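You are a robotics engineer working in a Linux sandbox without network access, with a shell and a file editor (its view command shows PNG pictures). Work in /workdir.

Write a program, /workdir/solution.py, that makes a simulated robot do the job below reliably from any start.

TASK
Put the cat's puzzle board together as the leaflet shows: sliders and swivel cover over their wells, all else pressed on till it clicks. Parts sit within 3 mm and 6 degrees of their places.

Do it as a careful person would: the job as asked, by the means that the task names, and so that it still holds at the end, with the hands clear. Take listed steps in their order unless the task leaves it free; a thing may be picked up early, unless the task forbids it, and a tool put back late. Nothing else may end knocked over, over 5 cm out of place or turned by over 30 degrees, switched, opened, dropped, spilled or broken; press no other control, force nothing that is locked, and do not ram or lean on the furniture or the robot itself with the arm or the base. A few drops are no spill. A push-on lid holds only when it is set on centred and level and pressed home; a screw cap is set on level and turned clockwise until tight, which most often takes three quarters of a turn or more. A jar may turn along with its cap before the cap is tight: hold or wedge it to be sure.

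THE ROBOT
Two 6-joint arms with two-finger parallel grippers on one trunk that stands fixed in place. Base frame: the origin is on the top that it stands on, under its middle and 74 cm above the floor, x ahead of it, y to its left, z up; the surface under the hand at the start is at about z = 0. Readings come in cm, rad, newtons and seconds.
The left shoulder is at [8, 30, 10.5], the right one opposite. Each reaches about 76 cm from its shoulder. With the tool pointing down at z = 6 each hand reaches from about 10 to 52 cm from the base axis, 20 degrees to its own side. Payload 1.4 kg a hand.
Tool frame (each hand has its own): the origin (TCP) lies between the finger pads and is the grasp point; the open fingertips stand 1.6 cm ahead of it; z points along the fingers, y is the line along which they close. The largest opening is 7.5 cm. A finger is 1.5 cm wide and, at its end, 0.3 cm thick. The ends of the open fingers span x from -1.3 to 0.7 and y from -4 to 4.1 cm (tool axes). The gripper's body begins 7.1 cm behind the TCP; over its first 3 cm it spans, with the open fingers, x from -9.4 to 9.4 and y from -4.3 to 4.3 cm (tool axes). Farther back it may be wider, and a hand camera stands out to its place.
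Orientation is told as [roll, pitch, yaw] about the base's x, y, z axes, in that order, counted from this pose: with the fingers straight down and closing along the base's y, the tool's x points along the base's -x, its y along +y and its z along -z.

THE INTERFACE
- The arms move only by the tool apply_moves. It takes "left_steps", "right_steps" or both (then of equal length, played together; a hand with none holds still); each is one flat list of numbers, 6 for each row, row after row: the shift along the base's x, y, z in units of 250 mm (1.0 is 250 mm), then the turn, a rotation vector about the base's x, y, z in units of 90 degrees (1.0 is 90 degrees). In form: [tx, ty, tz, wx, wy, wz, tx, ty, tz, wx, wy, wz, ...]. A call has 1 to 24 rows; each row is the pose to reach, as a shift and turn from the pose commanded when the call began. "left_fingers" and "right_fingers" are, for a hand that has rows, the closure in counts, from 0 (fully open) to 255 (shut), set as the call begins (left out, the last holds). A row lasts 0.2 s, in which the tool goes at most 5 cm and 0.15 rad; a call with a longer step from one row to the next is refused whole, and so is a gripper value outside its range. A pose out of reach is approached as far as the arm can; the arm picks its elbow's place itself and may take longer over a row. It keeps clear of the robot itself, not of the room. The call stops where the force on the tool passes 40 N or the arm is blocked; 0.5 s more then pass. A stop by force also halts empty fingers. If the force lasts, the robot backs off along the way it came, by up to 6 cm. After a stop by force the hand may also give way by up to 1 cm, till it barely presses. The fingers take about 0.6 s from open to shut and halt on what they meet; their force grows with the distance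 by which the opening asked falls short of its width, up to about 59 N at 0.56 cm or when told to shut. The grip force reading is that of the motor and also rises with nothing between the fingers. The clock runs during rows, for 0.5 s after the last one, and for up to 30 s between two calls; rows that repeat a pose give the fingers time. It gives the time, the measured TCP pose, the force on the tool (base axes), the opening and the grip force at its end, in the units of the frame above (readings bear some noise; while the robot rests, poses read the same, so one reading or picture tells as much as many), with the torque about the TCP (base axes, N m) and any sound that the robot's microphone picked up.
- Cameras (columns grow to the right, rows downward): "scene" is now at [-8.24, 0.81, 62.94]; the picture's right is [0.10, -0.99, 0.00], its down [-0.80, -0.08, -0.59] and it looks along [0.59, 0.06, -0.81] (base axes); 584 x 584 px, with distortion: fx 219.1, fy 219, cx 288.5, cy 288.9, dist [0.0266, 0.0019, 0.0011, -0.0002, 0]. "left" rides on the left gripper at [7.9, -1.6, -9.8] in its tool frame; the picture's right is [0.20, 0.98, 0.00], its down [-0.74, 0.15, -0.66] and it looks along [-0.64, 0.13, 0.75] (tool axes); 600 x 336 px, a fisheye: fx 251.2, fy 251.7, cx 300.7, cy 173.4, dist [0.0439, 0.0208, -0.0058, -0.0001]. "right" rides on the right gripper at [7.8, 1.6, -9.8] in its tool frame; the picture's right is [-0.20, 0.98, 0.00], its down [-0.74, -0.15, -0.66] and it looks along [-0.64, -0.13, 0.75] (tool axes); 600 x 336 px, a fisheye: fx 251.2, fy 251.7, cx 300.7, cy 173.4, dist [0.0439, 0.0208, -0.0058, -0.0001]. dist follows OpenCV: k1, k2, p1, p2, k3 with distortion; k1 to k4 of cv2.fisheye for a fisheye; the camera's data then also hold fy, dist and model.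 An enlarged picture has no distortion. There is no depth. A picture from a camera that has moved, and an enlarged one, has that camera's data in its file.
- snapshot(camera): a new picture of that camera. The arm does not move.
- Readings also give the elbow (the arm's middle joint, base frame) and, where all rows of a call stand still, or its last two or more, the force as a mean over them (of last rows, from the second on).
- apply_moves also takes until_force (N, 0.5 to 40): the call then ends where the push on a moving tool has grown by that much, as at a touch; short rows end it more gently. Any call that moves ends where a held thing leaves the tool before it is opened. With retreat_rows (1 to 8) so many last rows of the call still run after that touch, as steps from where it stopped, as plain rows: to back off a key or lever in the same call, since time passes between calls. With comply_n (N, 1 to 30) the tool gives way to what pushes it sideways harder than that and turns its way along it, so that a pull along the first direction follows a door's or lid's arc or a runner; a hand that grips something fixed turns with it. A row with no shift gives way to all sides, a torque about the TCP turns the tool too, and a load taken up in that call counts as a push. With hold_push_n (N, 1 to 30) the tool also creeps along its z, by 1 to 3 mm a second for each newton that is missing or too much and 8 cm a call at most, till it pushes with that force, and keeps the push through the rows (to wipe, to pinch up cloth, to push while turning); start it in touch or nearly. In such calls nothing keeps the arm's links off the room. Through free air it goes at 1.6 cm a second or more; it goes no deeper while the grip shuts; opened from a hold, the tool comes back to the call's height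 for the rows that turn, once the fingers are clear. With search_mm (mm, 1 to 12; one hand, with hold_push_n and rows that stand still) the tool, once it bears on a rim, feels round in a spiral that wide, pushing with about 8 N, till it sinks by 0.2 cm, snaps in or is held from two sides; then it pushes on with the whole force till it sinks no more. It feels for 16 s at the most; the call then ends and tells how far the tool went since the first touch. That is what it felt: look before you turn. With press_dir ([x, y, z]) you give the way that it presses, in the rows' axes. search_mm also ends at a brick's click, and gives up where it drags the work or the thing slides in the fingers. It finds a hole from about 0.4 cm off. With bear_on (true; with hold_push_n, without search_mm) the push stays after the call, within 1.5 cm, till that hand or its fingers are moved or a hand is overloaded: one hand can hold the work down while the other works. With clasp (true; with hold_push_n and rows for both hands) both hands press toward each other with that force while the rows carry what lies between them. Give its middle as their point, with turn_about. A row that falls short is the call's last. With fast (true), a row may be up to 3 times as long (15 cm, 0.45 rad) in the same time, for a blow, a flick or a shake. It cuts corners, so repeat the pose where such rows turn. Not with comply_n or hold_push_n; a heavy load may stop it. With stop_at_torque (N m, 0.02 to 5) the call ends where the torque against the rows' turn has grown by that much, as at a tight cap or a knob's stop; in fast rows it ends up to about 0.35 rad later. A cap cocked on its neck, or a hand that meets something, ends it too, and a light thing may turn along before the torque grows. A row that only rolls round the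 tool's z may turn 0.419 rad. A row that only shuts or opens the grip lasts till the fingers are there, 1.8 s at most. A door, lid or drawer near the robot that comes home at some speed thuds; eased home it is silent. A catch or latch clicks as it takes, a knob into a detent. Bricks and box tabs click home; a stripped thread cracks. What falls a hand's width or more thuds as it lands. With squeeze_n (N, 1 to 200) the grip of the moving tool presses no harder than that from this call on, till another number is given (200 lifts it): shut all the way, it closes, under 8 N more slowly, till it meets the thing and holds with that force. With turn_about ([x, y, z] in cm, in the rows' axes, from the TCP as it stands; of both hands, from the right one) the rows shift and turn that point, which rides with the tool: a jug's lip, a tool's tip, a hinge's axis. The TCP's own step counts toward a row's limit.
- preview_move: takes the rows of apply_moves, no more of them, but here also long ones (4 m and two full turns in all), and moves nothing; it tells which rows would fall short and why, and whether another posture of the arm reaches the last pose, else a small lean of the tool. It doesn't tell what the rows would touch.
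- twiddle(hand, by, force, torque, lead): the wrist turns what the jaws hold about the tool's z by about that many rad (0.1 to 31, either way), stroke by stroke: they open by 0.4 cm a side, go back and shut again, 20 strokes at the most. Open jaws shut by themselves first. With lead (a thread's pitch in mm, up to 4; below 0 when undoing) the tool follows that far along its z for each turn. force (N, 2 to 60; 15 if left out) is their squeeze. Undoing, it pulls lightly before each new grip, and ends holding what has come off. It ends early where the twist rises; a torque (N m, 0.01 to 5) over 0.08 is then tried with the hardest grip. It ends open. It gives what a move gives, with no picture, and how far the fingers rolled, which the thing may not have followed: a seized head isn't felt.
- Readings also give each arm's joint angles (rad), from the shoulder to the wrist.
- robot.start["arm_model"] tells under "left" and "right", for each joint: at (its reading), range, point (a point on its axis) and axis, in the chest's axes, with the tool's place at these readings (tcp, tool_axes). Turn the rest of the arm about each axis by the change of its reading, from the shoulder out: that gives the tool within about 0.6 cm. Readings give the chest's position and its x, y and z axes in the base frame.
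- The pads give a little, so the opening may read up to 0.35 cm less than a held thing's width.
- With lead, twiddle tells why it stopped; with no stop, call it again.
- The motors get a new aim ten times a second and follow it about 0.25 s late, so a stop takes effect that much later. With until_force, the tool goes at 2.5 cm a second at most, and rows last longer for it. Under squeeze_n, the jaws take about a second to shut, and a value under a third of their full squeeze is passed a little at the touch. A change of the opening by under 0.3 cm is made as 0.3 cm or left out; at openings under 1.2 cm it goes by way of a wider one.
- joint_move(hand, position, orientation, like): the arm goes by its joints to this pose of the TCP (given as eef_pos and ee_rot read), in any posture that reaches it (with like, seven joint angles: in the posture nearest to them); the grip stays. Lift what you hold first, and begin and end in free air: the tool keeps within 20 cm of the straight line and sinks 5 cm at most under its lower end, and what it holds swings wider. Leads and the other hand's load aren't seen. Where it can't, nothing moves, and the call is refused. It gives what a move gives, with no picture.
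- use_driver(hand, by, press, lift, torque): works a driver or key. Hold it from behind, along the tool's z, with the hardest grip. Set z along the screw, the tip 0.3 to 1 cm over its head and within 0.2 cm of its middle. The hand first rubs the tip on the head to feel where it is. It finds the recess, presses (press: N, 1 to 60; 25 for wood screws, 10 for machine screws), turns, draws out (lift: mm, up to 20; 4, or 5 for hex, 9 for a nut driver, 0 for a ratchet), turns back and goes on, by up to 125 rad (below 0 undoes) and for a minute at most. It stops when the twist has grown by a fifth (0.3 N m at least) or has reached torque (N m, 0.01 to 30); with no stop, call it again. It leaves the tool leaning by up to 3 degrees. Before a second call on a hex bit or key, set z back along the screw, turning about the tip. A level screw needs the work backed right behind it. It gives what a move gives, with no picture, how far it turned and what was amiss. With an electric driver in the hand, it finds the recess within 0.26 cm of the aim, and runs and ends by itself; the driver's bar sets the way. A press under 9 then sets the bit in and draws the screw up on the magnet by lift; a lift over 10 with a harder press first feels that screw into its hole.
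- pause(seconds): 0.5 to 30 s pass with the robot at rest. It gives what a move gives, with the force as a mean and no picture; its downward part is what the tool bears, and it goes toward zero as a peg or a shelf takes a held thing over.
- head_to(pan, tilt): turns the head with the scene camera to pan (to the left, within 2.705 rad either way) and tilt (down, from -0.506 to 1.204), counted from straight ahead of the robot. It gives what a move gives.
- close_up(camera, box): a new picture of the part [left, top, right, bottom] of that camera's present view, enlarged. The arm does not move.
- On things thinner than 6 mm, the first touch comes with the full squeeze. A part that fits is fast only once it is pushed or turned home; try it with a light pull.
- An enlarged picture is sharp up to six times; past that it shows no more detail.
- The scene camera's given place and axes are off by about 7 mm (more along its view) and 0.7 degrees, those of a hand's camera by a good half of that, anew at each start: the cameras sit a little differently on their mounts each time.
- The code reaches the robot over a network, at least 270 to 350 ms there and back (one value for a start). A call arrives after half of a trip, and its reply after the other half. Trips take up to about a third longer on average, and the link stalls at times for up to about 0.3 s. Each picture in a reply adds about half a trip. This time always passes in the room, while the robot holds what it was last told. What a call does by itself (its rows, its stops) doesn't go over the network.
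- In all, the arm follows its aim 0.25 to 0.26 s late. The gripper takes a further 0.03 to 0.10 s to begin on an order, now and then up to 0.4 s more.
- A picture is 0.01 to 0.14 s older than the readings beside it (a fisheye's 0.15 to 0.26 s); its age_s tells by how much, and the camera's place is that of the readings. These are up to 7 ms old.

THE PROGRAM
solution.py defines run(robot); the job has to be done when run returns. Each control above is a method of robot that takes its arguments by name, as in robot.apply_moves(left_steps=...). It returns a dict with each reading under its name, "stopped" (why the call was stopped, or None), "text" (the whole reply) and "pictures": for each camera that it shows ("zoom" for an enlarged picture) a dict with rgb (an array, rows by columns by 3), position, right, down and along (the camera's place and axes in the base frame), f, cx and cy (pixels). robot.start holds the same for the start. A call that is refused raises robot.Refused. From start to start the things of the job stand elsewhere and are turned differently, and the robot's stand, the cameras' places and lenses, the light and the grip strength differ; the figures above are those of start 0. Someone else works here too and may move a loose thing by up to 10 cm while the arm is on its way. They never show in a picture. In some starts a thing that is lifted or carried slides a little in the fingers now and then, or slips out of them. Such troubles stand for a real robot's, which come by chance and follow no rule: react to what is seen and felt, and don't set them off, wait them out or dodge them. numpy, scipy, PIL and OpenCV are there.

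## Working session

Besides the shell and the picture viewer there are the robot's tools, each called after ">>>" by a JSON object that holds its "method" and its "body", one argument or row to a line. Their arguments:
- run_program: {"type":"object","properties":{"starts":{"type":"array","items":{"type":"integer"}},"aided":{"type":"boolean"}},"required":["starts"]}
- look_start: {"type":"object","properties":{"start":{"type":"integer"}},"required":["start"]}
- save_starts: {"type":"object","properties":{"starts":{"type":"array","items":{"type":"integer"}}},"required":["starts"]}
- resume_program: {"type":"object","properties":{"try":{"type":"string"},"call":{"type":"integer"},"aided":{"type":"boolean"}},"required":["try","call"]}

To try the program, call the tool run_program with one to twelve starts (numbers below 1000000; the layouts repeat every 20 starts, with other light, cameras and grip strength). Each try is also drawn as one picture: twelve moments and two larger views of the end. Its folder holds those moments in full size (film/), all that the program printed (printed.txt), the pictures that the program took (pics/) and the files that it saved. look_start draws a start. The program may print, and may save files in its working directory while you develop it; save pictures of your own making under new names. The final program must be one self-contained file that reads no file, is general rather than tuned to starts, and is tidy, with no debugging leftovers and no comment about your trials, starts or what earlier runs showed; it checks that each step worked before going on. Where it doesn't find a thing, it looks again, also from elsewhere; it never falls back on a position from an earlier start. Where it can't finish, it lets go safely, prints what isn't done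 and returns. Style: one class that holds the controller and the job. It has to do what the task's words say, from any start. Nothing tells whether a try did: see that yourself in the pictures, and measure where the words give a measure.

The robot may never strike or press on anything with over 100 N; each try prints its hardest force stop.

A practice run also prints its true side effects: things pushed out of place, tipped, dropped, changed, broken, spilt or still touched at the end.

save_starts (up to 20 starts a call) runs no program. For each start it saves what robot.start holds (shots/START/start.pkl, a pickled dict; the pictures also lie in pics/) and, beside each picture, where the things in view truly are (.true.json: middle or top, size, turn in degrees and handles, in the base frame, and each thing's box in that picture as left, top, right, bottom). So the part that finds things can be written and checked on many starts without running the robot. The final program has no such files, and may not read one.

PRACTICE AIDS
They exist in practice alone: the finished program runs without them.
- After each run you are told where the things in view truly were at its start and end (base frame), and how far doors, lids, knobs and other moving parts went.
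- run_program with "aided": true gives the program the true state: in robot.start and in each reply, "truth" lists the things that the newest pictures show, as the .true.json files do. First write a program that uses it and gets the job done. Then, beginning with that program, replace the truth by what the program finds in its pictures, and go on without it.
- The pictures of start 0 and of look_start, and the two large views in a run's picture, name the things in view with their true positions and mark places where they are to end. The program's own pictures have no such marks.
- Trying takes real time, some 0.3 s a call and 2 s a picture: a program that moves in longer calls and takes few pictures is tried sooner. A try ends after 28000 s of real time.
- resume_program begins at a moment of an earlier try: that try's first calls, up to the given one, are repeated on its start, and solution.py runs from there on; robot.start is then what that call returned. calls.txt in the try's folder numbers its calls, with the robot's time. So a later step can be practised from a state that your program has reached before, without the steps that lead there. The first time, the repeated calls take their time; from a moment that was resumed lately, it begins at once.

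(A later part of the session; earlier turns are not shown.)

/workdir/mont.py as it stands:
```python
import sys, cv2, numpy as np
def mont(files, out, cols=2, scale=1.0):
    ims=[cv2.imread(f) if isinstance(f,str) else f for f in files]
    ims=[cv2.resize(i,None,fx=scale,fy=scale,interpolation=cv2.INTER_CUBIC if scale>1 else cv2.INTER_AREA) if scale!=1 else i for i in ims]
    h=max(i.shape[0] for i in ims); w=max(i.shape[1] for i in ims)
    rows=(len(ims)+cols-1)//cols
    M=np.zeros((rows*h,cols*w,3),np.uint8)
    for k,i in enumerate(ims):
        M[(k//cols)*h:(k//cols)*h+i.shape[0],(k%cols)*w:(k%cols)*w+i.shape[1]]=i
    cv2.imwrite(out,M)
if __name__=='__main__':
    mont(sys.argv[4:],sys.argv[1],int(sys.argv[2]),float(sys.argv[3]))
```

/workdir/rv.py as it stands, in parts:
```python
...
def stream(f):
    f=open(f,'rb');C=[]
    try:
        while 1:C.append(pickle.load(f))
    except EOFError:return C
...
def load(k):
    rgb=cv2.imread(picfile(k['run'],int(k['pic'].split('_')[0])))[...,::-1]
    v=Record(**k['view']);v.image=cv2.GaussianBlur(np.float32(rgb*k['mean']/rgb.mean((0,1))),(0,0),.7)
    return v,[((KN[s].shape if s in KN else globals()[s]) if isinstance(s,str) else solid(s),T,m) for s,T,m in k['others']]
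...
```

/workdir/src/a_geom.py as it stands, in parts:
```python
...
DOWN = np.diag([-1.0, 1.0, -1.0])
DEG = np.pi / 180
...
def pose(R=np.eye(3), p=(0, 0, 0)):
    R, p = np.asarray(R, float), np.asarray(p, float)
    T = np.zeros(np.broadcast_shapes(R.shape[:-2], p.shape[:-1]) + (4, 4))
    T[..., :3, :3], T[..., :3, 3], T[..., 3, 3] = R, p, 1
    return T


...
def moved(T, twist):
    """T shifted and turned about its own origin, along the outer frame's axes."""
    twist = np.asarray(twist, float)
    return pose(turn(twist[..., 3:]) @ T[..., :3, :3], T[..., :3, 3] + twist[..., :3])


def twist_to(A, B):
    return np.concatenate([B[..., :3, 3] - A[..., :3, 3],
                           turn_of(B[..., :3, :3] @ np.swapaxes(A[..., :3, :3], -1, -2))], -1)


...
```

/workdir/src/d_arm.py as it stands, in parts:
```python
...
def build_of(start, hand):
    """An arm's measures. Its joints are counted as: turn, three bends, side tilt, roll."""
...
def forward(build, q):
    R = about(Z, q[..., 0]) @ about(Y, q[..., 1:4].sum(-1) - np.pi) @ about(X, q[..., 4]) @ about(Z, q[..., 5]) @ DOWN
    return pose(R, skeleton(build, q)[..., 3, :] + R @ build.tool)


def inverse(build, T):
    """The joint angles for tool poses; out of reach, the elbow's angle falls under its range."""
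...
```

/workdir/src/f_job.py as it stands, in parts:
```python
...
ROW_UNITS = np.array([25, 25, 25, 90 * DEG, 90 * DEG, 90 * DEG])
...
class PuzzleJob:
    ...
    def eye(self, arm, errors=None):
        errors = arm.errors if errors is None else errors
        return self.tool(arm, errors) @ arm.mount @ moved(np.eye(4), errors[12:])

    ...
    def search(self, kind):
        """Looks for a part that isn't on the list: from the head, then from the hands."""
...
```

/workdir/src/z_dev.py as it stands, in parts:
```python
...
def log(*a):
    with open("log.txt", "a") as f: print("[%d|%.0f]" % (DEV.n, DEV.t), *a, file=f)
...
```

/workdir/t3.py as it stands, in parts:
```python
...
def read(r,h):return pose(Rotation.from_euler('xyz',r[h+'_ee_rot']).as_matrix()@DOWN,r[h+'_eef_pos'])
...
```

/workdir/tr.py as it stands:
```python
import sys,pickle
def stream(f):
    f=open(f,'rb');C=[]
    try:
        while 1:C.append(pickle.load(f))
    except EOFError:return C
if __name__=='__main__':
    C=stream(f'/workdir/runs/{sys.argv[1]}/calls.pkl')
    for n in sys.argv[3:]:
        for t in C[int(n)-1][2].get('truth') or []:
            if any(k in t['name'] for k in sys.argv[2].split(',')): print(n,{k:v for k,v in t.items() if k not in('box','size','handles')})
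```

```bash
cd /workdir; ls runs/019_start16; ./sb 019_start16 | sed -n 19,50p; ./sb 019_start7 | sed -n 19,34p; for r in 16 7; do grep "\] base match\|review sl" runs/019_start$r/log.txt | sed 's/  */ /g' | head -8; done
```

```text
calls.pkl
calls.txt
film
film.png
log.txt
pics
printed.txt
solution.py
views.pkl
[349|688] plan orange pot direct 0.8 best 0.8 0 pick 0.2 (0.1 0.1) lean 20 None
[374|726] DONE orange pot
[379|741] plan peg direct inf best 8.9 0 pick 0.5 (0.5 0.0) lean 4 (([24., 26., 1.]), (-0.1))
[401|807] plan peg direct inf best 5.0 0 pick 1.6 (0.6 0.0) lean 40 (([36., 31., 1.]), (1.0))
[421|861] plan peg direct 0.0 best 0.0 0 pick 0.0 (0.0 0.0) lean 0 None
[460|917] SETBACK the peg isn't down in its seat
[475|949] plan peg direct 0.5 best 0.5 0 pick 0.1 (0.1 0.2) lean 14 None
[513|1005] DONE peg
[517|1016] plan peg direct inf best 5.9 0 pick 2.1 (0.9 0.0) lean 44 (([32., 33., 1.]), (1.0))
[536|1064] plan peg direct 0.1 best 0.1 0 pick 0.0 (0.0 0.0) lean 10 None
[562|1101] DONE peg
[567|1115] plan peg direct inf best 9.0 0 pick 0.7 (0.6 0.0) lean 5 (([34., 24., 2.]), (-0.1))
[585|1161] plan peg direct inf best 5.4 1 pick 1.7 (0.6 0.0) lean 46 (([18., -41., 0.]), (1.0))
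[610|1237] plan peg direct 0.0 best 0.0 1 pick 0.0 (0.0 0.0) lean 0 None
[691|1332] SETBACK the peg doesn't go into its seat
[708|1368] plan peg direct 0.6 best 0.6 1 pick 0.2 (0.0 0.4) lean 20 None
[733|1404] DONE peg
[741|1421] SETBACK the slider isn't seen on its seat
[363|737] plan orange pot direct 0.0 best 0.0 0 pick 0.0 (0.0 0.0) lean 0 None
[389|779] DONE orange pot
[394|794] plan peg direct inf best 4.9 0 pick 1.5 (0.5 0.0) lean 42 (([24., 47., 1.]), (1.0))
[412|847] plan peg direct 0.0 best 0.0 0 pick 0.0 (0.0 0.0) lean 0 None
[472|940] SETBACK the peg isn't down in its seat
[485|969] plan peg direct 0.3 best 0.3 0 pick 0.1 (0.1 0.2) lean 11 None
[510|1005] DONE peg
[515|1020] plan peg direct inf best 4.9 0 pick 1.7 (0.6 0.0) lean 47 (([28., 45., 1.]), (1.0))
[533|1067] plan peg direct 0.0 best 0.0 0 pick 0.0 (0.0 0.0) lean 0 None
[559|1108] DONE peg
[564|1123] plan peg direct inf best 4.9 0 pick 1.7 (0.6 0.0) lean 46 (([30., 47., 1.]), (1.0))
[582|1170] plan peg direct 0.0 best 0.0 0 pick 0.0 (0.0 0.0) lean 0 None
[608|1211] DONE peg
[625|1241] DONE slider
[628|1246] SETBACK the slider isn't seen on its seat
[669|1320] SETBACK no slider is found
[6|12] base match 1.00 None
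[465|927] base match 0.98 [ 0.1 -0. -0.1] mm [-0. 0. -0.] deg
[701|1351] base match 1.00 [-1. 11.6 -0.1] mm [-0. 0. 0.1] deg
[737|1412] base match 1.00 [ 0. 0. -0.1] mm [-0. 0. 0.] deg
[737|1412] review slider m1.00 sh0.53 [-0.2 -5. 0. ] mm [ 0.2 -0.1 -0. ] deg
[746|1430] base match 0.89 [ 0. 0. -0.1] mm [-0. 0. -0.] deg
[758|1456] base match 0.89 [-0. 0. -0.1] mm [-0. 0. 0.] deg
[768|1478] base match 0.89 [-0. 0. -0.1] mm [-0. 0. -0.] deg
[6|13] base match 1.00 None
[476|947] base match 1.00 [ 0.2 0.1 -0. ] mm [-0. 0. 0.] deg
[612|1219] base match 1.00 [ 2.3 -0.6 -0. ] mm [-0. 0. -0.7] deg
[612|1219] review slider m0.97 sh0.54 [ 1.4 -3.4 -0.1] mm [ 0.2 -0.9 -0.6] deg
[625|1241] review slider m0.50 sh0.54 [ 0.2 -3.8 -0.1] mm [ 0.2 -0.2 -0.1] deg
[633|1256] base match 0.89 [ 0. 0. -0.] mm [-0. 0. -0.] deg
[637|1256] base match 0.89 [-0. -0. -0.] mm [-0. 0. 0.] deg
[674|1330] base match 0.89 [ 0. 0. -0.] mm [-0. 0. -0.] deg
```

```bash
cd /workdir && W=120 ./lg 019_start16 422 460 | grep -v "hold m\|white"; echo; W=120 ./lg 019_start16 611 700 | grep -v "hold m\|white" | head -30;  W=120 ./lg 019_start16 737 741; python3 tr.py 019_start16 base 612 620 628 632 640 650 660 680 690 | cut -c1-100
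```

```text
[423|866] locate left purple match 0.92 share 1.00 surprise [-0.5 0.7 1.1] mm [0.1 -0.5 -0. ] deg
[424|869] at grasp [-0.1 0.3 14.7] mm [0. -0.1 -0.1] deg None [-0.4, -0.5, 1.3]
[425|870] at grasp [0.4 0.2 -0.5] mm [-0.2 0.4 0.1] deg None [-5.9, 0.1, -0.1]
[426|872] gripped peg 1.99
[428|874] locate left purple match 0.89 share 0.67 surprise [0.3 0.5 -0.4] mm [0.5 0.6 -0.5] deg
[431|879] off [0.7 -0.3 38.7] mm [0. -0.1 0. ] deg in base [-8.96 0.46 6.47]
[434|882] off [-0. 0.3 22.7] mm [0.1 0. -0. ] deg in base [-9.02 0.4 4.87]
[437|885] off [-0.3 0.5 14.8] mm [0.1 0.1 -0. ] deg in base [-9.04 0.37 4.07]
[438|888] lowered [-0.1 0.2 5.2] mm [-0.1 -0.1 -0. ] deg [4.1, -3.9, 13.7]
[440|888] off [-0.2 0.2 6.2] mm [-0.2 -0.1 0. ] deg in base [-9.03 0.37 3.22]
[441|892] pushed [-1.4 1.8 1.7] mm [-0.2 -0. 0.1] deg [0.7, -1.1, 26.2]
[446|896] askew m0.86 [-0. 0.2 3.9] mm [1. -0.5 -0.4] deg level m0.82
[446|896] measure peg m0.82 [0.1 0.4 3. ] mm [0.3 -0.1 -0.6] deg
[446|896] approach [0.02 1.28]
[453|907] press [-2.2 2.9 1.5] mm [0.1 -0.4 0.1] deg [3.1, -2.0, 17.8] 0.84
[454|909] press [-2.9 4.6 -0.1] mm [0.4 -0.5 0.1] deg [1.0, -0.7, 22.9] 0.84
[455|911] press [-4.1 5.8 -3.2] mm [0.6 -0.4 0.1] deg [-1.3, 1.8, 26.4] 0.84
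[456|913] press [-4.4 5.9 -6. ] mm [0.6 -0.4 0.1] deg [0.8, -0.8, 30.1] 0.84
[457|915] said: stopped in row 5 (left hand): the force on the tool passed its limit at 42 N (the readings are from afte
[457|915] press [-3.7 5.8 0.3] mm [-0.1 -1.5 0. ] deg [-3.4, 2.3, 13.1] 0.81
[460|917] askew m0.88 [-0.1 0.1 3.7] mm [-1.3 -4.9 -0.7] deg level m0.34
[460|917] measure peg m0.88 [-0.1 0.1 3.7] mm [-1.3 -4.9 -0.7] deg
[460|917] SETBACK the peg isn't down in its seat

[612|1241] locate right purple match 0.92 share 1.00 surprise [0.1 0.1 -0.2] mm [-0.6 -0.2 0.4] deg
[613|1244] at grasp [0.2 -0.8 14.6] mm [0.2 -0.2 0.1] deg None [-0.6, 0.2, 1.6]
[614|1246] at grasp [0.6 -0.1 0.2] mm [-0.4 0.3 0.3] deg None [-1.9, -0.7, 1.2]
[615|1247] gripped peg 1.99
[617|1249] locate right purple match 0.99 share 0.67 surprise [0.9 -0.4 -0.1] mm [1.7 0.2 1. ] deg
[621|1257] off [1.8 -4.8 37.1] mm [-0.4 -0.4 -0. ] deg in base [5.42 0.55 6.31]
[624|1261] off [0.3 -1.1 22.4] mm [-0.5 0.2 0. ] deg in base [5.06 0.43 4.83]
[627|1263] off [-0. -0.3 14.3] mm [0.1 0.1 0. ] deg in base [5.02 0.4 4.03]
[628|1267] lowered [-0.8 0.7 9.8] mm [0.5 -0.6 0.1] deg [2.4, -0.3, 22.2]
[630|1267] off [0.6 1.7 12.2] mm [0.7 -0.9 -0. ] deg in base [4.85 0.42 3.82]
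[633|1270] off [0.2 0.2 16.7] mm [-0.2 0.3 0. ] deg in base [4.95 0.43 4.27]
[636|1273] off [-0.1 -0.4 21.3] mm [-0.3 0.5 0. ] deg in base [5. 0.41 4.73]
[639|1276] off [-0.7 -0.5 14.9] mm [0. 0. 0.] deg in base [5.03 0.32 4.08]
[640|1280] lowered [-0.6 -0.1 9.9] mm [0.4 -0.6 -0. ] deg [2.3, 1.3, 20.8]
[642|1280] off [-0.3 0. 9.7] mm [0.5 -0.5 -0. ] deg in base [5.01 0.34 3.57]
[645|1282] off [0.8 1.5 18.9] mm [-0.3 0.5 0. ] deg in base [4.82 0.5 4.49]
[648|1285] off [0.7 0.2 21.9] mm [-0.4 0.2 0. ] deg in base [4.94 0.47 4.79]
[651|1288] off [-0.8 -5.6 16.6] mm [-0.4 0.9 0. ] deg in base [5.52 0.37 4.27]
[652|1292] said: stopped in row 9 (right hand): touch
[652|1292] lowered [1.2 -0.4 12.7] mm [0.7 -0.9 0. ] deg [-0.2, -0.8, 3.1]
[654|1292] off [1.5 -0.4 12.9] mm [0.7 -0.8 -0. ] deg in base [5.05 0.52 3.89]
[657|1295] off [1.4 4.6 26.9] mm [0.2 -0.5 -0. ] deg in base [4.52 0.52 5.28]
[660|1298] off [-0.5 0.8 21.4] mm [-0.3 0.2 0. ] deg in base [4.88 0.35 4.74]
[663|1300] off [-1.7 -3.6 16.1] mm [-0.3 0.7 0. ] deg in base [5.32 0.27 4.21]
[664|1304] lowered [-1.8 1.9 4.2] mm [0.4 -0.1 0. ] deg [1.7, 2.0, 10.3]
[666|1304] off [-0.7 8.2 4.6] mm [0.8 -0.7 -0. ] deg in base [4.22 0.29 3.05]
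[669|1307] off [0.3 -5.1 23.4] mm [-0.2 0.4 0. ] deg in base [5.47 0.47 4.95]
[672|1310] off [-1.2 -0.9 23.8] mm [-0.2 0.2 0. ] deg in base [5.05 0.3 4.98]
[675|1313] off [0.5 4.1 14.2] mm [0. -0.7 -0. ] deg in base [4.58 0.41 4. ]
[676|1317] lowered [-1.4 0.5 9.5] mm [0.5 -0.6 -0.2] deg [2.6, 2.7, 20.8]
[737|1412] base match 1.00 [0. 0. -0.1] mm [-0. 0. 0.] deg
[737|1412] review slider m1.00 sh0.53 [-0.2 -5. 0. ] mm [0.2 -0.1 -0. ] deg
[740|1421] locate left white match 0.77 share 0.33 surprise [-0.3 -5.3 -0.7] mm [-0.2 -0. -0.4] deg
[741|1421] askew m0.00 [-3.8 0.6 -0.8] mm [-0.8 -3.3 -0.1] deg level m0.48
[741|1421] measure slider m0.48 [-4.1 0.1 -0. ] mm [-0. -0. 0.4] deg
[741|1421] SETBACK the slider isn't seen on its seat
612 {'name': 'cat puzzle base', 'centre': [34.9, -1.8, 2.0], 'yaw': -90.0, 'tilt': 0, 'foot_top_z': 
620 {'name': 'cat puzzle base', 'centre': [34.9, -1.8, 2.0], 'yaw': -90.0, 'tilt': 0, 'foot_top_z': 
628 {'name': 'cat puzzle base', 'centre': [34.9, -1.8, 2.0], 'yaw': -90.0, 'tilt': 0, 'foot_top_z': 
632 {'name': 'cat puzzle base', 'centre': [34.9, -1.8, 2.0], 'yaw': -90.0, 'tilt': 0, 'foot_top_z': 
640 {'name': 'cat puzzle base', 'centre': [34.9, -1.8, 2.0], 'yaw': -90.0, 'tilt': 0, 'foot_top_z': 
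650 {'name': 'cat puzzle base', 'centre': [34.9, -1.8, 2.0], 'yaw': -90.0, 'tilt': 0, 'foot_top_z': 
660 {'name': 'cat puzzle base', 'centre': [34.9, -1.8, 2.0], 'yaw': -90.0, 'tilt': 0, 'foot_top_z': 
680 {'name': 'cat puzzle base', 'centre': [34.9, -1.8, 2.0], 'yaw': -90.0, 'tilt': 0, 'foot_top_z': 
690 {'name': 'cat puzzle base', 'centre': [34.9, -1.8, 2.0], 'yaw': -90.0, 'tilt': 0, 'foot_top_z': 
```

```bash
cd /workdir && cat > mv.py <<'EOF'
# when did the base / seated sliders move (aided runs)?
from rv import *
for run in sys.argv[1:]:
    C=stream(f'runs/{run}/calls.pkl');last=None
    for n,(name,kw,r) in enumerate(C,1):
        b=[t for t in r.get('truth') or [] if t['name']=='cat puzzle base']
        if b and name in('snapshot','close_up'):
            p=np.r_[b[0]['centre'][:2],b[0]['yaw']]
            if last is not None and (np.abs(p-last[1])>[.11,.11,.9]).any():print(run,'base moved between',last[0],n,last[1],p)
            last=n,p
EOF
python3 mv.py $(cd runs; ls -d 016_* 018_* 019_*)
```

```text
019_start16 base moved between 477 482 [ 35.  -3. -90.] [ 35.   -2.3 -90. ]
019_start16 base moved between 482 484 [ 35.   -2.3 -90. ] [ 34.9  -1.8 -90. ]
019_start7 base moved between 487 492 [ 28.1  12.3 -87. ] [ 28.3  11.8 -88. ]
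019_start7 base moved between 492 494 [ 28.3  11.8 -88. ] [ 28.3  12.2 -88. ]
```

```bash
cd /workdir && W=130 ./lg 019_start16 470 496 | grep -v "hold m"; echo; W=130 ./lg 019_start7 413 494 | grep -v "hold m\|white\|off \[" ; python3 tr.py 019_start16 peg 446 460 474 477 482 484| grep "4\.[4-9]\]\|[5-9]\..\]," | cut -c1-120
```

```text
 peg [35. 6.5 5.1] tilt 5 m0.97 sh1.00 sc0.77 ld0.77 [1.01, 1.01] err [-0.3 0. 0.4] true tilt 5
 peg [35.1 6.5 5.1] tilt 5 m0.95 sh1.00 sc0.77 ld0.77 [0.97, 1.0, 0.99] err [-0.2 0.1 0.4] true tilt 5
[474|949] locate left white match 0.91 share 0.26 surprise [-0.1 0.6 -1. ] mm [0. 0.1 0.1] deg
[475|949] askew m0.84 [0.1 0.5 2.5] mm [-2.3 -4.4 -0.5] deg level m0.27
[475|949] measure peg m0.84 [0.1 0.5 2.5] mm [-2.3 -4.4 -0.5] deg
[475|949] sag 0.39 [35.05 6.52 5.14] err [-0.2 0.1 0.4] true tilt 5
[475|949] plan peg direct 0.5 best 0.5 0 pick 0.1 (0.1 0.2) lean 14 None
[477|954] locate left purple match 0.89 share 1.00 surprise [1.2 -0.4 -2.2] mm [-0.8 -0.4 0.1] deg
[478|956] at grasp [1.3 0.7 16. ] mm [-0.2 0. -0.3] deg None [0.1, -0.2, 1.6]
[479|959] at grasp [0.2 -0.1 1.2] mm [-0.1 -0.2 -0.4] deg None [0.3, 1.3, 0.9]
[480|960] gripped peg 1.96
[482|962] locate left purple match 0.95 share 0.62 surprise [0.1 -0.9 -2.3] mm [3.8 1.9 -0.8] deg
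[484|964] locate left white match 0.93 share 0.31 surprise [-1.8 9.5 -0.2] mm [0.4 0.4 0.2] deg
[485|964] off [0.7 -15.3 44.4] mm [-2.1 -1.1 0. ] deg in base [-7.59 0.39 7.05]
[487|968] locate left white match 0.93 share 0.34 surprise [0.3 9.9 -0.5] mm [0.3 0.3 0.4] deg
[488|968] off [-1.8 -2.8 23.6] mm [-0.4 -0. 0. ] deg in base [-8.76 0.2 4.96]
[490|971] locate left white match 0.93 share 0.31 surprise [1.3 9.2 -0.5] mm [0.2 0.2 0.4] deg
[491|971] off [-0.4 0.2 14.6] mm [0.3 0.5 0. ] deg in base [-9.02 0.37 4.06]
[492|975] lowered [-0.4 0.7 4.9] mm [-0.2 -0.1 -0.1] deg [0.2, -1.9, 13.0]
[493|975] locate left white match 0.93 share 0.31 surprise [1.3 8.2 -1.9] mm [0.3 0.3 0.3] deg
[494|975] off [-0.3 0.5 5.8] mm [-0.1 0.2 0. ] deg in base [-9.06 0.38 3.18]
[495|978] pushed [-0.6 1. 1.6] mm [-0.3 0.2 -0. ] deg [-2.5, 0.2, 25.5]

[414|853] locate left purple match 0.86 share 1.00 surprise [-0.9 0. -0.5] mm [-0.5 0.8 -0.3] deg
[415|856] at grasp [-0.1 -0.6 15.4] mm [-0.1 0.1 -0.1] deg None [0.7, -0.9, 0.3]
[416|858] at grasp [0.4 0.5 -0.2] mm [-0. -0.2 0.3] deg None [1.3, 0.7, 0.3]
[417|860] gripped peg 1.92
[419|862] locate left purple match 0.96 share 0.62 surprise [-0.5 0.2 -0.7] mm [-1. 0.9 1.2] deg
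[430|879] lowered [-0.6 0.6 3.8] mm [-0.1 -0.2 -0. ] deg [0.8, -1.8, 18.0]
[433|883] pushed [-1.8 0.8 2.2] mm [0. -0.3 -0. ] deg [1.7, -0.7, 24.1]
[438|888] askew m0.80 [0.1 1.1 1.5] mm [0.8 -0.2 1.3] deg level m0.85
[438|888] measure peg m0.85 [0. 0.9 1.9] mm [0.3 0.1 -0.6] deg
[438|888] approach [0. 2.58]
[445|900] press [-4.9 1.9 -0.1] mm [0.5 1. 0.5] deg [2.1, -1.9, 22.1] 0.99
[446|901] press [-6.6 2.7 -3.1] mm [0.6 1.2 0.5] deg [3.1, -0.1, 28.3] 1.05
[447|903] said: stopped in row 5 (left hand): the force on the tool passed its limit at 42 N (the readings are from after the stop
[447|903] press [-5.9 2.2 -0.9] mm [0.1 0.4 0.5] deg [0.3, -1.2, 16.9] 1.11
[448|905] said: stopped in row 4 (left hand): the held thing left the tool; the commanded pose is now the measured one
[450|905] askew m0.86 [-0.1 0.9 1.9] mm [3.8 -0.9 0.6] deg level m0.90
[450|905] measure peg m0.90 [-0.3 0. 3.5] mm [0. 0.1 0.2] deg
[450|905] approach [-0.97 2.77]
[457|917] press [-3.5 2.2 -3.1] mm [0.5 0.3 -0.3] deg [3.2, -3.6, 33.4] 0.84
[458|918] said: stopped in row 2 (left hand): the force on the tool passed its limit at 47 N (the readings are from after the stop
[458|918] press [-2.3 1.5 1.4] mm [0.1 -0.5 -0.4] deg [-0.3, -1.6, 14.9] 0.83
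[461|921] askew m0.91 [0.4 1.3 0.7] mm [4.3 -0.7 1.4] deg level m0.73
[461|921] measure peg m0.91 [0.4 1.3 0.7] mm [4.3 -0.7 1.4] deg
[461|921] approach [-0.89 1.65]
[468|935] press [-3.9 -1.3 -0.2] mm [-1. 0.2 0.1] deg [2.1, 2.8, 24.8] 0.84
[469|937] said: stopped in row 3 (left hand): the force on the tool passed its limit at 56 N (the readings are from after the stop
[469|937] press [-3.9 -4.1 2.9] mm [-2.2 -0.2 0.3] deg [-1.2, 3.4, 11.9] 0.83
[472|940] askew m0.85 [-0.7 0. 2.4] mm [4. 3.1 -0.2] deg level m0.53
[472|940] measure peg m0.85 [-0.7 0. 2.4] mm [4. 3.1 -0.2] deg
[472|940] SETBACK the peg isn't down in its seat
[476|947] base match 1.00 [0.2 0.1 -0. ] mm [-0. 0. 0.] deg
 peg [43.7 43.4 2.2] tilt 95 m0.96 sh1.00 sc0.84 ld0.29 [1.02, 1.08, 1.11] err [0.5 -0.2 0.4] true tilt 94 
 peg [25.9 20.5 5.3] tilt 6 m0.95 sh1.00 sc0.80 ld0.80 [1.03] err [-0.3 -0.1 0.7] true tilt 5
 peg [37.9 50.2 2.1] tilt 95 m0.83 sh1.00 sc0.83 ld0.83 [0.93, 1.04, 1.04] err [0.5 -0.2 0.3] true tilt 94 
 peg [43.7 43.3 2.2] tilt 95 m0.88 sh1.00 sc0.82 ld0.23 [0.96, 1.02, 1.07] err [0.5 -0.2 0.4] true tilt 94 
 peg [26. 20.6 5.2] tilt 6 m0.94 sh1.00 sc0.80 ld0.80 [1.01, 1.03] err [-0.2 -0.1 0.6] true tilt 5
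[478|947] scan
 peg [26.1 20.5 5.2] tilt 6 m0.92 sh1.00 sc0.74 ld0.74 [0.93, 1.02, 1.02] err [-0.1 -0.1 0.6] true tilt 5
 peg [26.2 20.7 5. ] tilt 5 m0.89 sh1.00 sc0.76 ld0.76 [0.87, 0.97, 1.02] err [0. 0. 0.4] true tilt 5
[485|969] askew m0.90 [-0.6 0.8 2.4] mm [4.5 3. 0.7] deg level m0.61
[485|969] measure peg m0.90 [-0.6 0.8 2.4] mm [4.5 3. 0.7] deg
[485|969] sag 0.52 [26.24 20.66 5.01] err [0. 0. 0.4] true tilt 5
[485|969] plan peg direct 0.3 best 0.3 0 pick 0.1 (0.1 0.2) lean 11 None
[487|974] locate left purple match 0.84 share 1.00 surprise [-1.5 1.8 -1. ] mm [-0. -0.3 -0.9] deg
[488|978] at grasp [0.2 0.1 14.9] mm [-0.2 0. 0.2] deg None [-0.2, -0.3, 0.7]
[489|980] at grasp [0.2 0.1 0.4] mm [0.2 -0.3 -0.3] deg None [-0.6, 0.1, 1.1]
[490|981] gripped peg 1.85
[492|983] locate left purple match 0.89 share 0.62 surprise [-0. 0.6 -0.7] mm [0.1 1.3 0.5] deg
446 {'name': 'purple peg', 'centre': [35.4, 6.0, 4.8], 'yaw': 68.0, 'tilt': 1, 'foot_top_z': [2.1, 7.4]}
460 {'name': 'purple peg', 'centre': [35.5, 6.2, 4.7], 'yaw': 69.0, 'tilt': 5, 'foot_top_z': [2.0, 7.4]}
474 {'name': 'purple peg', 'centre': [35.5, 6.2, 4.7], 'yaw': 69.0, 'tilt': 5, 'foot_top_z': [2.0, 7.4]}
477 {'name': 'purple peg', 'centre': [35.5, 6.2, 4.7], 'yaw': 69.0, 'tilt': 5, 'foot_top_z': [2.0, 7.4]}
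482 {'name': 'purple peg', 'centre': [35.6, 6.6, 8.0], 'yaw': 68.0, 'tilt': 2, 'foot_top_z': [5.4, 10.7]}
484 {'name': 'purple peg', 'centre': [35.3, 5.6, 8.9], 'yaw': 91.0, 'tilt': 2, 'foot_top_z': [6.2, 11.5]}
```

```bash
cd /workdir && cat > kf.py <<'EOF'
from rv import *
import re
rows=[]
def P(r,h):return pose(Rotation.from_euler('xyz',r[h+'_ee_rot']).as_matrix()@DOWN,r[h+'_eef_pos'])
for run in sorted(glob.glob('runs/01[689]_start*')):
    C=stream(run+'/calls.pkl');st=pickle.load(open('shots/%s/start.pkl'%run.split('start')[1],'rb'));L=open(run+'/log.txt').read()
    ns=[int(n) for n in re.findall(r'\[(\d+)\|\d+\] press ',L)]
    for n in ns:
        name,kw,r=C[n-1];h=[a for a in kw if 'steps' in a][0].split('_')[0];b=build_of(st,h)
        if n-1 not in ns:cmd=P(C[n-2][2],h);T0=cmd
        cmd=moved(cmd,np.reshape(kw[h+'_steps'],(-1,6))[-1]*ROW_UNITS)
        if r['stopped'] or 'snap' in r['text']:continue
        T=P(r,h);q=inverse(b,T);J=np.column_stack([twist_to(forward(b,q),forward(b,q+e)) for e in 1e-4*np.eye(6)])/1e-4
        w=np.r_[r[h+'_force'],100*np.array(r[h+'_moment'])];rows.append((inverse(b,cmd)-q,-J.T@w/100,J,w,twist_to(T0,T),twist_to(T0,cmd),run[5:],n))
dq=np.array([r[0] for r in rows]);tau=np.array([r[1] for r in rows]);print(len(rows))
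for j in range(6):
    k=np.sum(dq[:,j]*tau[:,j])/np.sum(dq[:,j]**2);print(j,'K %.1f'%k,'rms tau %.2f res %.2f'%(np.sqrt(np.mean(tau[:,j]**2)),np.std(tau[:,j]-k*dq[:,j])),'dq rms %.4f'%np.sqrt(np.mean(dq[:,j]**2)),np.polyfit(dq[:,j],tau[:,j],1))
pickle.dump(rows,open('kf.pkl','wb'))
EOF
python3 kf.py; grep -n "press \|pushed\|lowered" -h runs/019_start*/log.txt | wc -l; for r in 13 16 3 2 4 5 7 8; do echo -n "$r: "; awk '/gripped/{k=substr($3,1,2)} /lowered/{printf " %s L",k} /pushed/{printf "G"} /\] press /{printf "p"} /heard: snap/{printf "*"} /passed its limit/{printf "!"}' runs/019_start$r/log.txt; echo; done
```

```text
82
0 K 27.2 rms tau 0.23 res 0.23 dq rms 0.0013 [26.98 -0.01]
1 K 408.3 rms tau 7.16 res 1.39 dq rms 0.0172 [232.14   3.26]
2 K 373.9 rms tau 5.08 res 2.23 dq rms 0.0119 [34.7   4.61]
3 K 4.2 rms tau 0.61 res 0.56 dq rms 0.0226 [30.64  0.72]
4 K 12.2 rms tau 0.11 res 0.10 dq rms 0.0034 [12. -0.]
5 K -0.7 rms tau 0.03 res 0.03 dq rms 0.0013 [-0.79  0.  ]
250
13:  sl L sl L st L*G sw L pi L*G tu LGp*p te Lp*p ye LGpp*p or LGpp*p pe L*G pe L*G pe L*G
16:  sl L sl L st L*G sw L pi LGp*p tu L*G te Lpp*p ye L*G or L*G pe LGpppp!p pe LGpp*p pe L*G pe L pe L pe L pe L pe L pe L pe L*G
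3:  sl L sl L st LG*p sw L pi L*G tu L*G te LGpp*p ye LGpppp*p or L*p pe L*G pe L*G pe L*G
2:  sl L sl L st LGpp*p sw L pi L*G tu L*G te LG*p ye L*G or LGp*p pe L*G pe L*G pe L*G
4:  sl L sl L st L*G sw L pi LGpp*p tu LGppp*p te L*G ye L*G or L*G pe L*G pe L*G pe L*G
5:  sl L sl L sl L st LGp*p sw L pi L*G tu L*G te LGpp*p ye LGppp*p or Lp*p pe L*G pe L*G pe L*G
7:  sl L sl L st LGp*p sw L pi L*G tu LGpp*p te L*G ye LGp*p or L*G pe LGpp!pp!pp!p pe L*G pe L*G pe L*G
8:  sl L sl L st L st L*G sw L pi L*G tu Lp*p te L*G ye L*G or LGp*p pe L*G pe L*G pe L*G
```

```bash
cd /workdir && cat > kf2.py <<'EOF'
from rv import *
rows=pickle.load(open('kf.pkl','rb'))
for dq,tau,J,w,got,cmd,run,n in rows[::2]:
    ax=J[3:,1];rad=np.cross(ax,Z)
    print(run[1:3]+run[9:].ljust(2),n,'cmd %.0f'%(cmd[2]*10),'rad %.1f z %.1f pitch %.1f'%(got[:3]@rad*10,got[2]*10,got[3:]@ax/DEG),'F %.0f %.0f'%(w[:3]@rad,w[2]),'dq',(dq[1:4]/DEG).round(1),'tau',tau[1:4].round(1),'lever',(-J[2,1:4]).round(0))
EOF
python3 kf2.py
```

```text
160  158 cmd -10 rad -0.4 z -3.3 pitch -0.3 F 6 12 dq [ 0.5  0.7 -0.9] tau [5.2 4.2 1.1] lever [40. 23. -3.]
160  305 cmd -10 rad 1.6 z -3.9 pitch -0.6 F -6 19 dq [ 0.5  0.8 -0.7] tau [ 5.1  3.9 -0.5] lever [28. 29.  5.]
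160  433 cmd -15 rad -7.3 z -7.0 pitch 1.3 F 2 27 dq [ 0.7  0.8 -2.8] tau [ 6.2  5.9 -0.9] lever [23. 20. -5.]
160  444 cmd -15 rad -5.6 z -7.3 pitch 1.1 F 0 24 dq [ 0.5  1.  -2.6] tau [ 5.3  4.8 -1.1] lever [23. 21. -4.]
161  541 cmd -15 rad -5.2 z -6.9 pitch 0.4 F 2 24 dq [ 1.   0.6 -2. ] tau [ 6.7  5.7 -0.2] lever [28. 21. -4.]
166  242 cmd -15 rad -1.5 z -4.1 pitch -0.4 F 3 20 dq [ 1.   0.9 -1.5] tau [8.  5.1 0. ] lever [38. 21. -4.]
166  447 cmd -15 rad 1.3 z -4.4 pitch -0.8 F -4 23 dq [ 1.   1.1 -1.2] tau [ 7.9  5.3 -0.1] lever [37. 30.  6.]
169  151 cmd -10 rad -0.3 z -2.2 pitch -0.4 F 3 12 dq [ 0.5  0.8 -1. ] tau [5.3 3.7 0.7] lever [44. 26.  0.]
169  153 cmd -20 rad -0.2 z -4.5 pitch -1.0 F -5 20 dq [ 1.3  1.2 -1.5] tau [ 8.2  3.7 -1.3] lever [44. 26.  1.]
181  547 cmd -15 rad -3.0 z -5.4 pitch -0.4 F 3 24 dq [ 1.3  0.4 -1.2] tau [ 8.1  6.  -0.1] lever [33. 22. -3.]
1813 327 cmd -10 rad 1.2 z -3.9 pitch -0.6 F 1 14 dq [ 0.5  0.5 -0.5] tau [5.6 4.4 0.9] lever [41. 31.  6.]
1816 330 cmd -10 rad 0.1 z -2.7 pitch -0.4 F -1 16 dq [ 0.6  0.7 -1. ] tau [6.1 4.1 0.1] lever [39. 29.  4.]
1816 370 cmd -15 rad 0.7 z -4.2 pitch -1.0 F -1 20 dq [ 1.2  0.5 -0.7] tau [8.6 5.5 0.5] lever [43. 29.  4.]
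189  140 cmd -15 rad -0.5 z -4.9 pitch -0.6 F -5 13 dq [ 0.9  0.7 -1. ] tau [ 5.4  2.1 -1.2] lever [44. 26.  1.]
189  252 cmd -10 rad -0.5 z -4.5 pitch -0.5 F 4 12 dq [ 0.7  0.2 -0.3] tau [4.9 3.8 0.8] lever [42. 26.  0.]
189  254 cmd -20 rad -0.6 z -6.8 pitch -1.3 F -2 21 dq [ 1.6  0.4 -0.6] tau [ 8.6  4.7 -0.7] lever [42. 26.  1.]
189  476 cmd -10 rad -1.1 z -2.2 pitch -0.7 F 4 20 dq [ 1.1  0.2 -0.6] tau [7.5 5.5 0.4] lever [36. 22. -3.]
189  478 cmd -20 rad -3.9 z -7.8 pitch -0.4 F -0 27 dq [ 1.5  0.5 -1.6] tau [ 9.7  6.  -0.7] lever [36. 22. -3.]
1913 248 cmd -10 rad -2.0 z -3.2 pitch -0.6 F 4 20 dq [ 1.2  0.  -0.6] tau [6.1 5.4 0.2] lever [31. 22. -3.]
1913 337 cmd -10 rad 1.3 z -2.9 pitch -0.6 F -0 15 dq [ 0.6  0.7 -0.6] tau [5.6 4.1 0.5] lever [41. 30.  6.]
1913 377 cmd -10 rad -0.6 z -2.4 pitch -0.4 F -2 14 dq [ 0.8  0.4 -0.8] tau [6.3 3.8 0.2] lever [46. 31.  6.]
1916 205 cmd -10 rad -0.9 z -4.2 pitch -0.1 F 3 23 dq [ 0.6  0.7 -1.2] tau [ 5.4  5.7 -0.1] lever [23. 21. -4.]
1916 312 cmd -15 rad 0.6 z -3.9 pitch -1.0 F -2 22 dq [ 1.3  0.6 -0.8] tau [8.6 5.7 0.3] lever [39. 29.  4.]
1916 454 cmd -15 rad -3.8 z -4.1 pitch 0.0 F 1 23 dq [ 1.   0.9 -2. ] tau [ 8.4  5.6 -0.2] lever [35. 22. -3.]
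1916 456 cmd -25 rad -5.9 z -10.0 pitch 0.3 F 1 30 dq [ 1.3  1.3 -3. ] tau [10.9  7.1 -0.5] lever [35. 22. -4.]
1916 511 cmd -15 rad -3.9 z -6.3 pitch 0.3 F 1 16 dq [ 0.7  0.8 -1.9] tau [ 5.6  3.7 -0.4] lever [35. 21. -4.]
192  147 cmd -15 rad -1.8 z -4.0 pitch -0.4 F 2 23 dq [ 1.2  0.7 -1.5] tau [ 8.1  5.4 -0.5] lever [35. 21. -4.]
193  296 cmd -10 rad 0.3 z -3.8 pitch -0.6 F 1 14 dq [ 0.7  0.3 -0.4] tau [6.1 4.3 0.7] lever [43. 30.  5.]
193  336 cmd -10 rad 1.0 z -3.9 pitch -0.7 F 1 10 dq [ 0.6  0.2 -0.1] tau [4.8 3.3 0.8] lever [47. 30.  5.]
193  338 cmd -20 rad 0.6 z -6.4 pitch -1.5 F -3 21 dq [ 1.8 -0.2 -0.1] tau [9.5 5.5 0.2] lever [47. 30.  5.]
194  214 cmd -10 rad -0.8 z -3.2 pitch -0.4 F 5 15 dq [ 0.8  0.4 -0.8] tau [5.2 4.5 0.7] lever [33. 19. -6.]
194  253 cmd -10 rad -0.0 z -4.0 pitch -0.5 F 4 12 dq [ 0.5  0.4 -0.4] tau [5.4 4.2 1.2] lever [45. 28.  3.]
194  255 cmd -20 rad 0.4 z -6.4 pitch -1.1 F -2 22 dq [ 1.2  1.  -1.1] tau [9.8 5.8 0.3] lever [45. 29.  3.]
195  327 cmd -10 rad 0.3 z -2.8 pitch -0.7 F 1 14 dq [ 0.9  0.2 -0.4] tau [5.4 3.9 0.5] lever [41. 29.  4.]
195  367 cmd -10 rad 0.8 z -3.2 pitch -0.7 F 3 14 dq [ 0.7  0.3 -0.3] tau [6.3 4.6 1.1] lever [46. 29.  4.]
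195  369 cmd -20 rad 0.7 z -5.6 pitch -1.3 F -4 23 dq [ 1.5  0.5 -0.8] tau [10.2  5.7  0.1] lever [46. 30.  4.]
197  172 cmd -10 rad -0.1 z -3.3 pitch -0.6 F 5 12 dq [ 0.8  0.2 -0.4] tau [5.6 4.2 1.1] lever [43. 25. -0.]
197  268 cmd -15 rad 0.4 z -3.9 pitch -1.1 F -1 21 dq [ 1.1  0.8 -0.8] tau [ 8.3  5.2 -0.1] lever [39. 25. -0.]
197  445 cmd -10 rad -5.5 z -5.1 pitch 1.0 F 3 22 dq [ 0.5  0.5 -2. ] tau [ 4.6  5.2 -0.4] lever [21. 21. -4.]
197  457 cmd -15 rad -4.0 z -6.3 pitch 0.6 F 4 33 dq [ 0.7  1.2 -2.5] tau [ 7.   8.2 -0.3] lever [22. 22. -3.]
198  244 cmd -10 rad 0.1 z -3.4 pitch -0.7 F 5 14 dq [ 0.7  0.4 -0.3] tau [5.8 4.5 1.2] lever [42. 25. -0.]
```

```bash
cd /workdir && W=130 ./lg 019_start7 612 630 | grep -v "said"; python3 rv.py 4 0.65 019_start16:741,737 019_start7:628,616; python3 - <<'EOF'
import re,glob,numpy as np
S=[]
for f in glob.glob('/workdir/runs/01[89]_start*/log.txt'):
    if f.split('/')[-2] in('019_start16','019_start7'):continue
    cal=set()
    for l in open(f):
        m=re.search(r'errors (\w+)',l)
        if m:cal.add(m[1])
        m=re.search(r'locate (\w+) white match ([\d.]+) .*surprise \[(.*?)\] mm \[(.*?)\]',l)
        if m and m[1] in cal and float(m[2])>.6:S.append(np.r_[np.hypot(*np.array(m[3].split(),float)[:2]),abs(float(m[4].split()[2]))])
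S=np.array(S);print(len(S),np.percentile(S,[50,90,99,100],axis=0))
EOF
```

```text
[612|1219] base match 1.00 [2.3 -0.6 -0. ] mm [-0. 0. -0.7] deg
[612|1219] review slider m0.97 sh0.54 [1.4 -3.4 -0.1] mm [0.2 -0.9 -0.6] deg
[614|1226] locate left white match 0.92 share 0.47 surprise [-2.2 1.1 -0.5] mm [0.1 0.3 0.3] deg
[615|1226] askew m0.98 [3.7 0.8 0.5] mm [0.1 -0.1 -0.3] deg level m1.00
[615|1226] measure slider m1.00 [3.7 0.8 0.4] mm [0.1 -0.1 -0.3] deg
[615|1226] approach [0.03 3.7 ]
[618|1232] locate left white match 0.91 share 0.40 surprise [-1. -0.1 0.8] mm [-0.1 0.1 0.1] deg
[621|1238] slid [0.8 -0.3 -0.8] mm [0. -0.1 0.3] deg [1.9, -1.8, 1.3]
[624|1241] locate left white match 0.92 share 0.43 surprise [-0.2 -0.1 0.5] mm [-0.1 0.2 0.2] deg
[625|1241] askew m1.00 [0.7 1.2 -0.9] mm [-1. 1.6 0. ] deg level m0.97
[625|1241] measure slider m0.97 [0.8 1. -0.3] mm [0.1 0.4 -0.1] deg
[625|1241] DONE slider
[625|1241] review slider m0.50 sh0.54 [0.2 -3.8 -0.1] mm [0.2 -0.2 -0.1] deg
[627|1246] locate left white match 0.88 share 0.40 surprise [-0.9 -0.1 -0.5] mm [0. 0.1 0.1] deg
[628|1246] askew m0.20 [-2.1 0. -0.2] mm [-0.2 0. 0.1] deg level m0.20
[628|1246] measure slider m0.20 [-2.1 0.6 -0. ] mm [-0. 0. 0.8] deg
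[628|1246] SETBACK the slider isn't seen on its seat
763 [[0.9486833  0.1       ]
 [1.79999139 0.2       ]
 [2.6914307  0.3       ]
 [3.92045916 0.6       ]]Traceback (most recent call last):
  File "/workdir/rv.py", line 53, in <module>
    ims.append(show(K[-1]) if K else cv2.imread(picfile(run,int(n))))
                                                ~~~~~~~^^^^^^^^^^^^
  File "/workdir/rv.py", line 28, in picfile
    return _P[run][n]
           ~~~~~~~^^^
KeyError: 616
```

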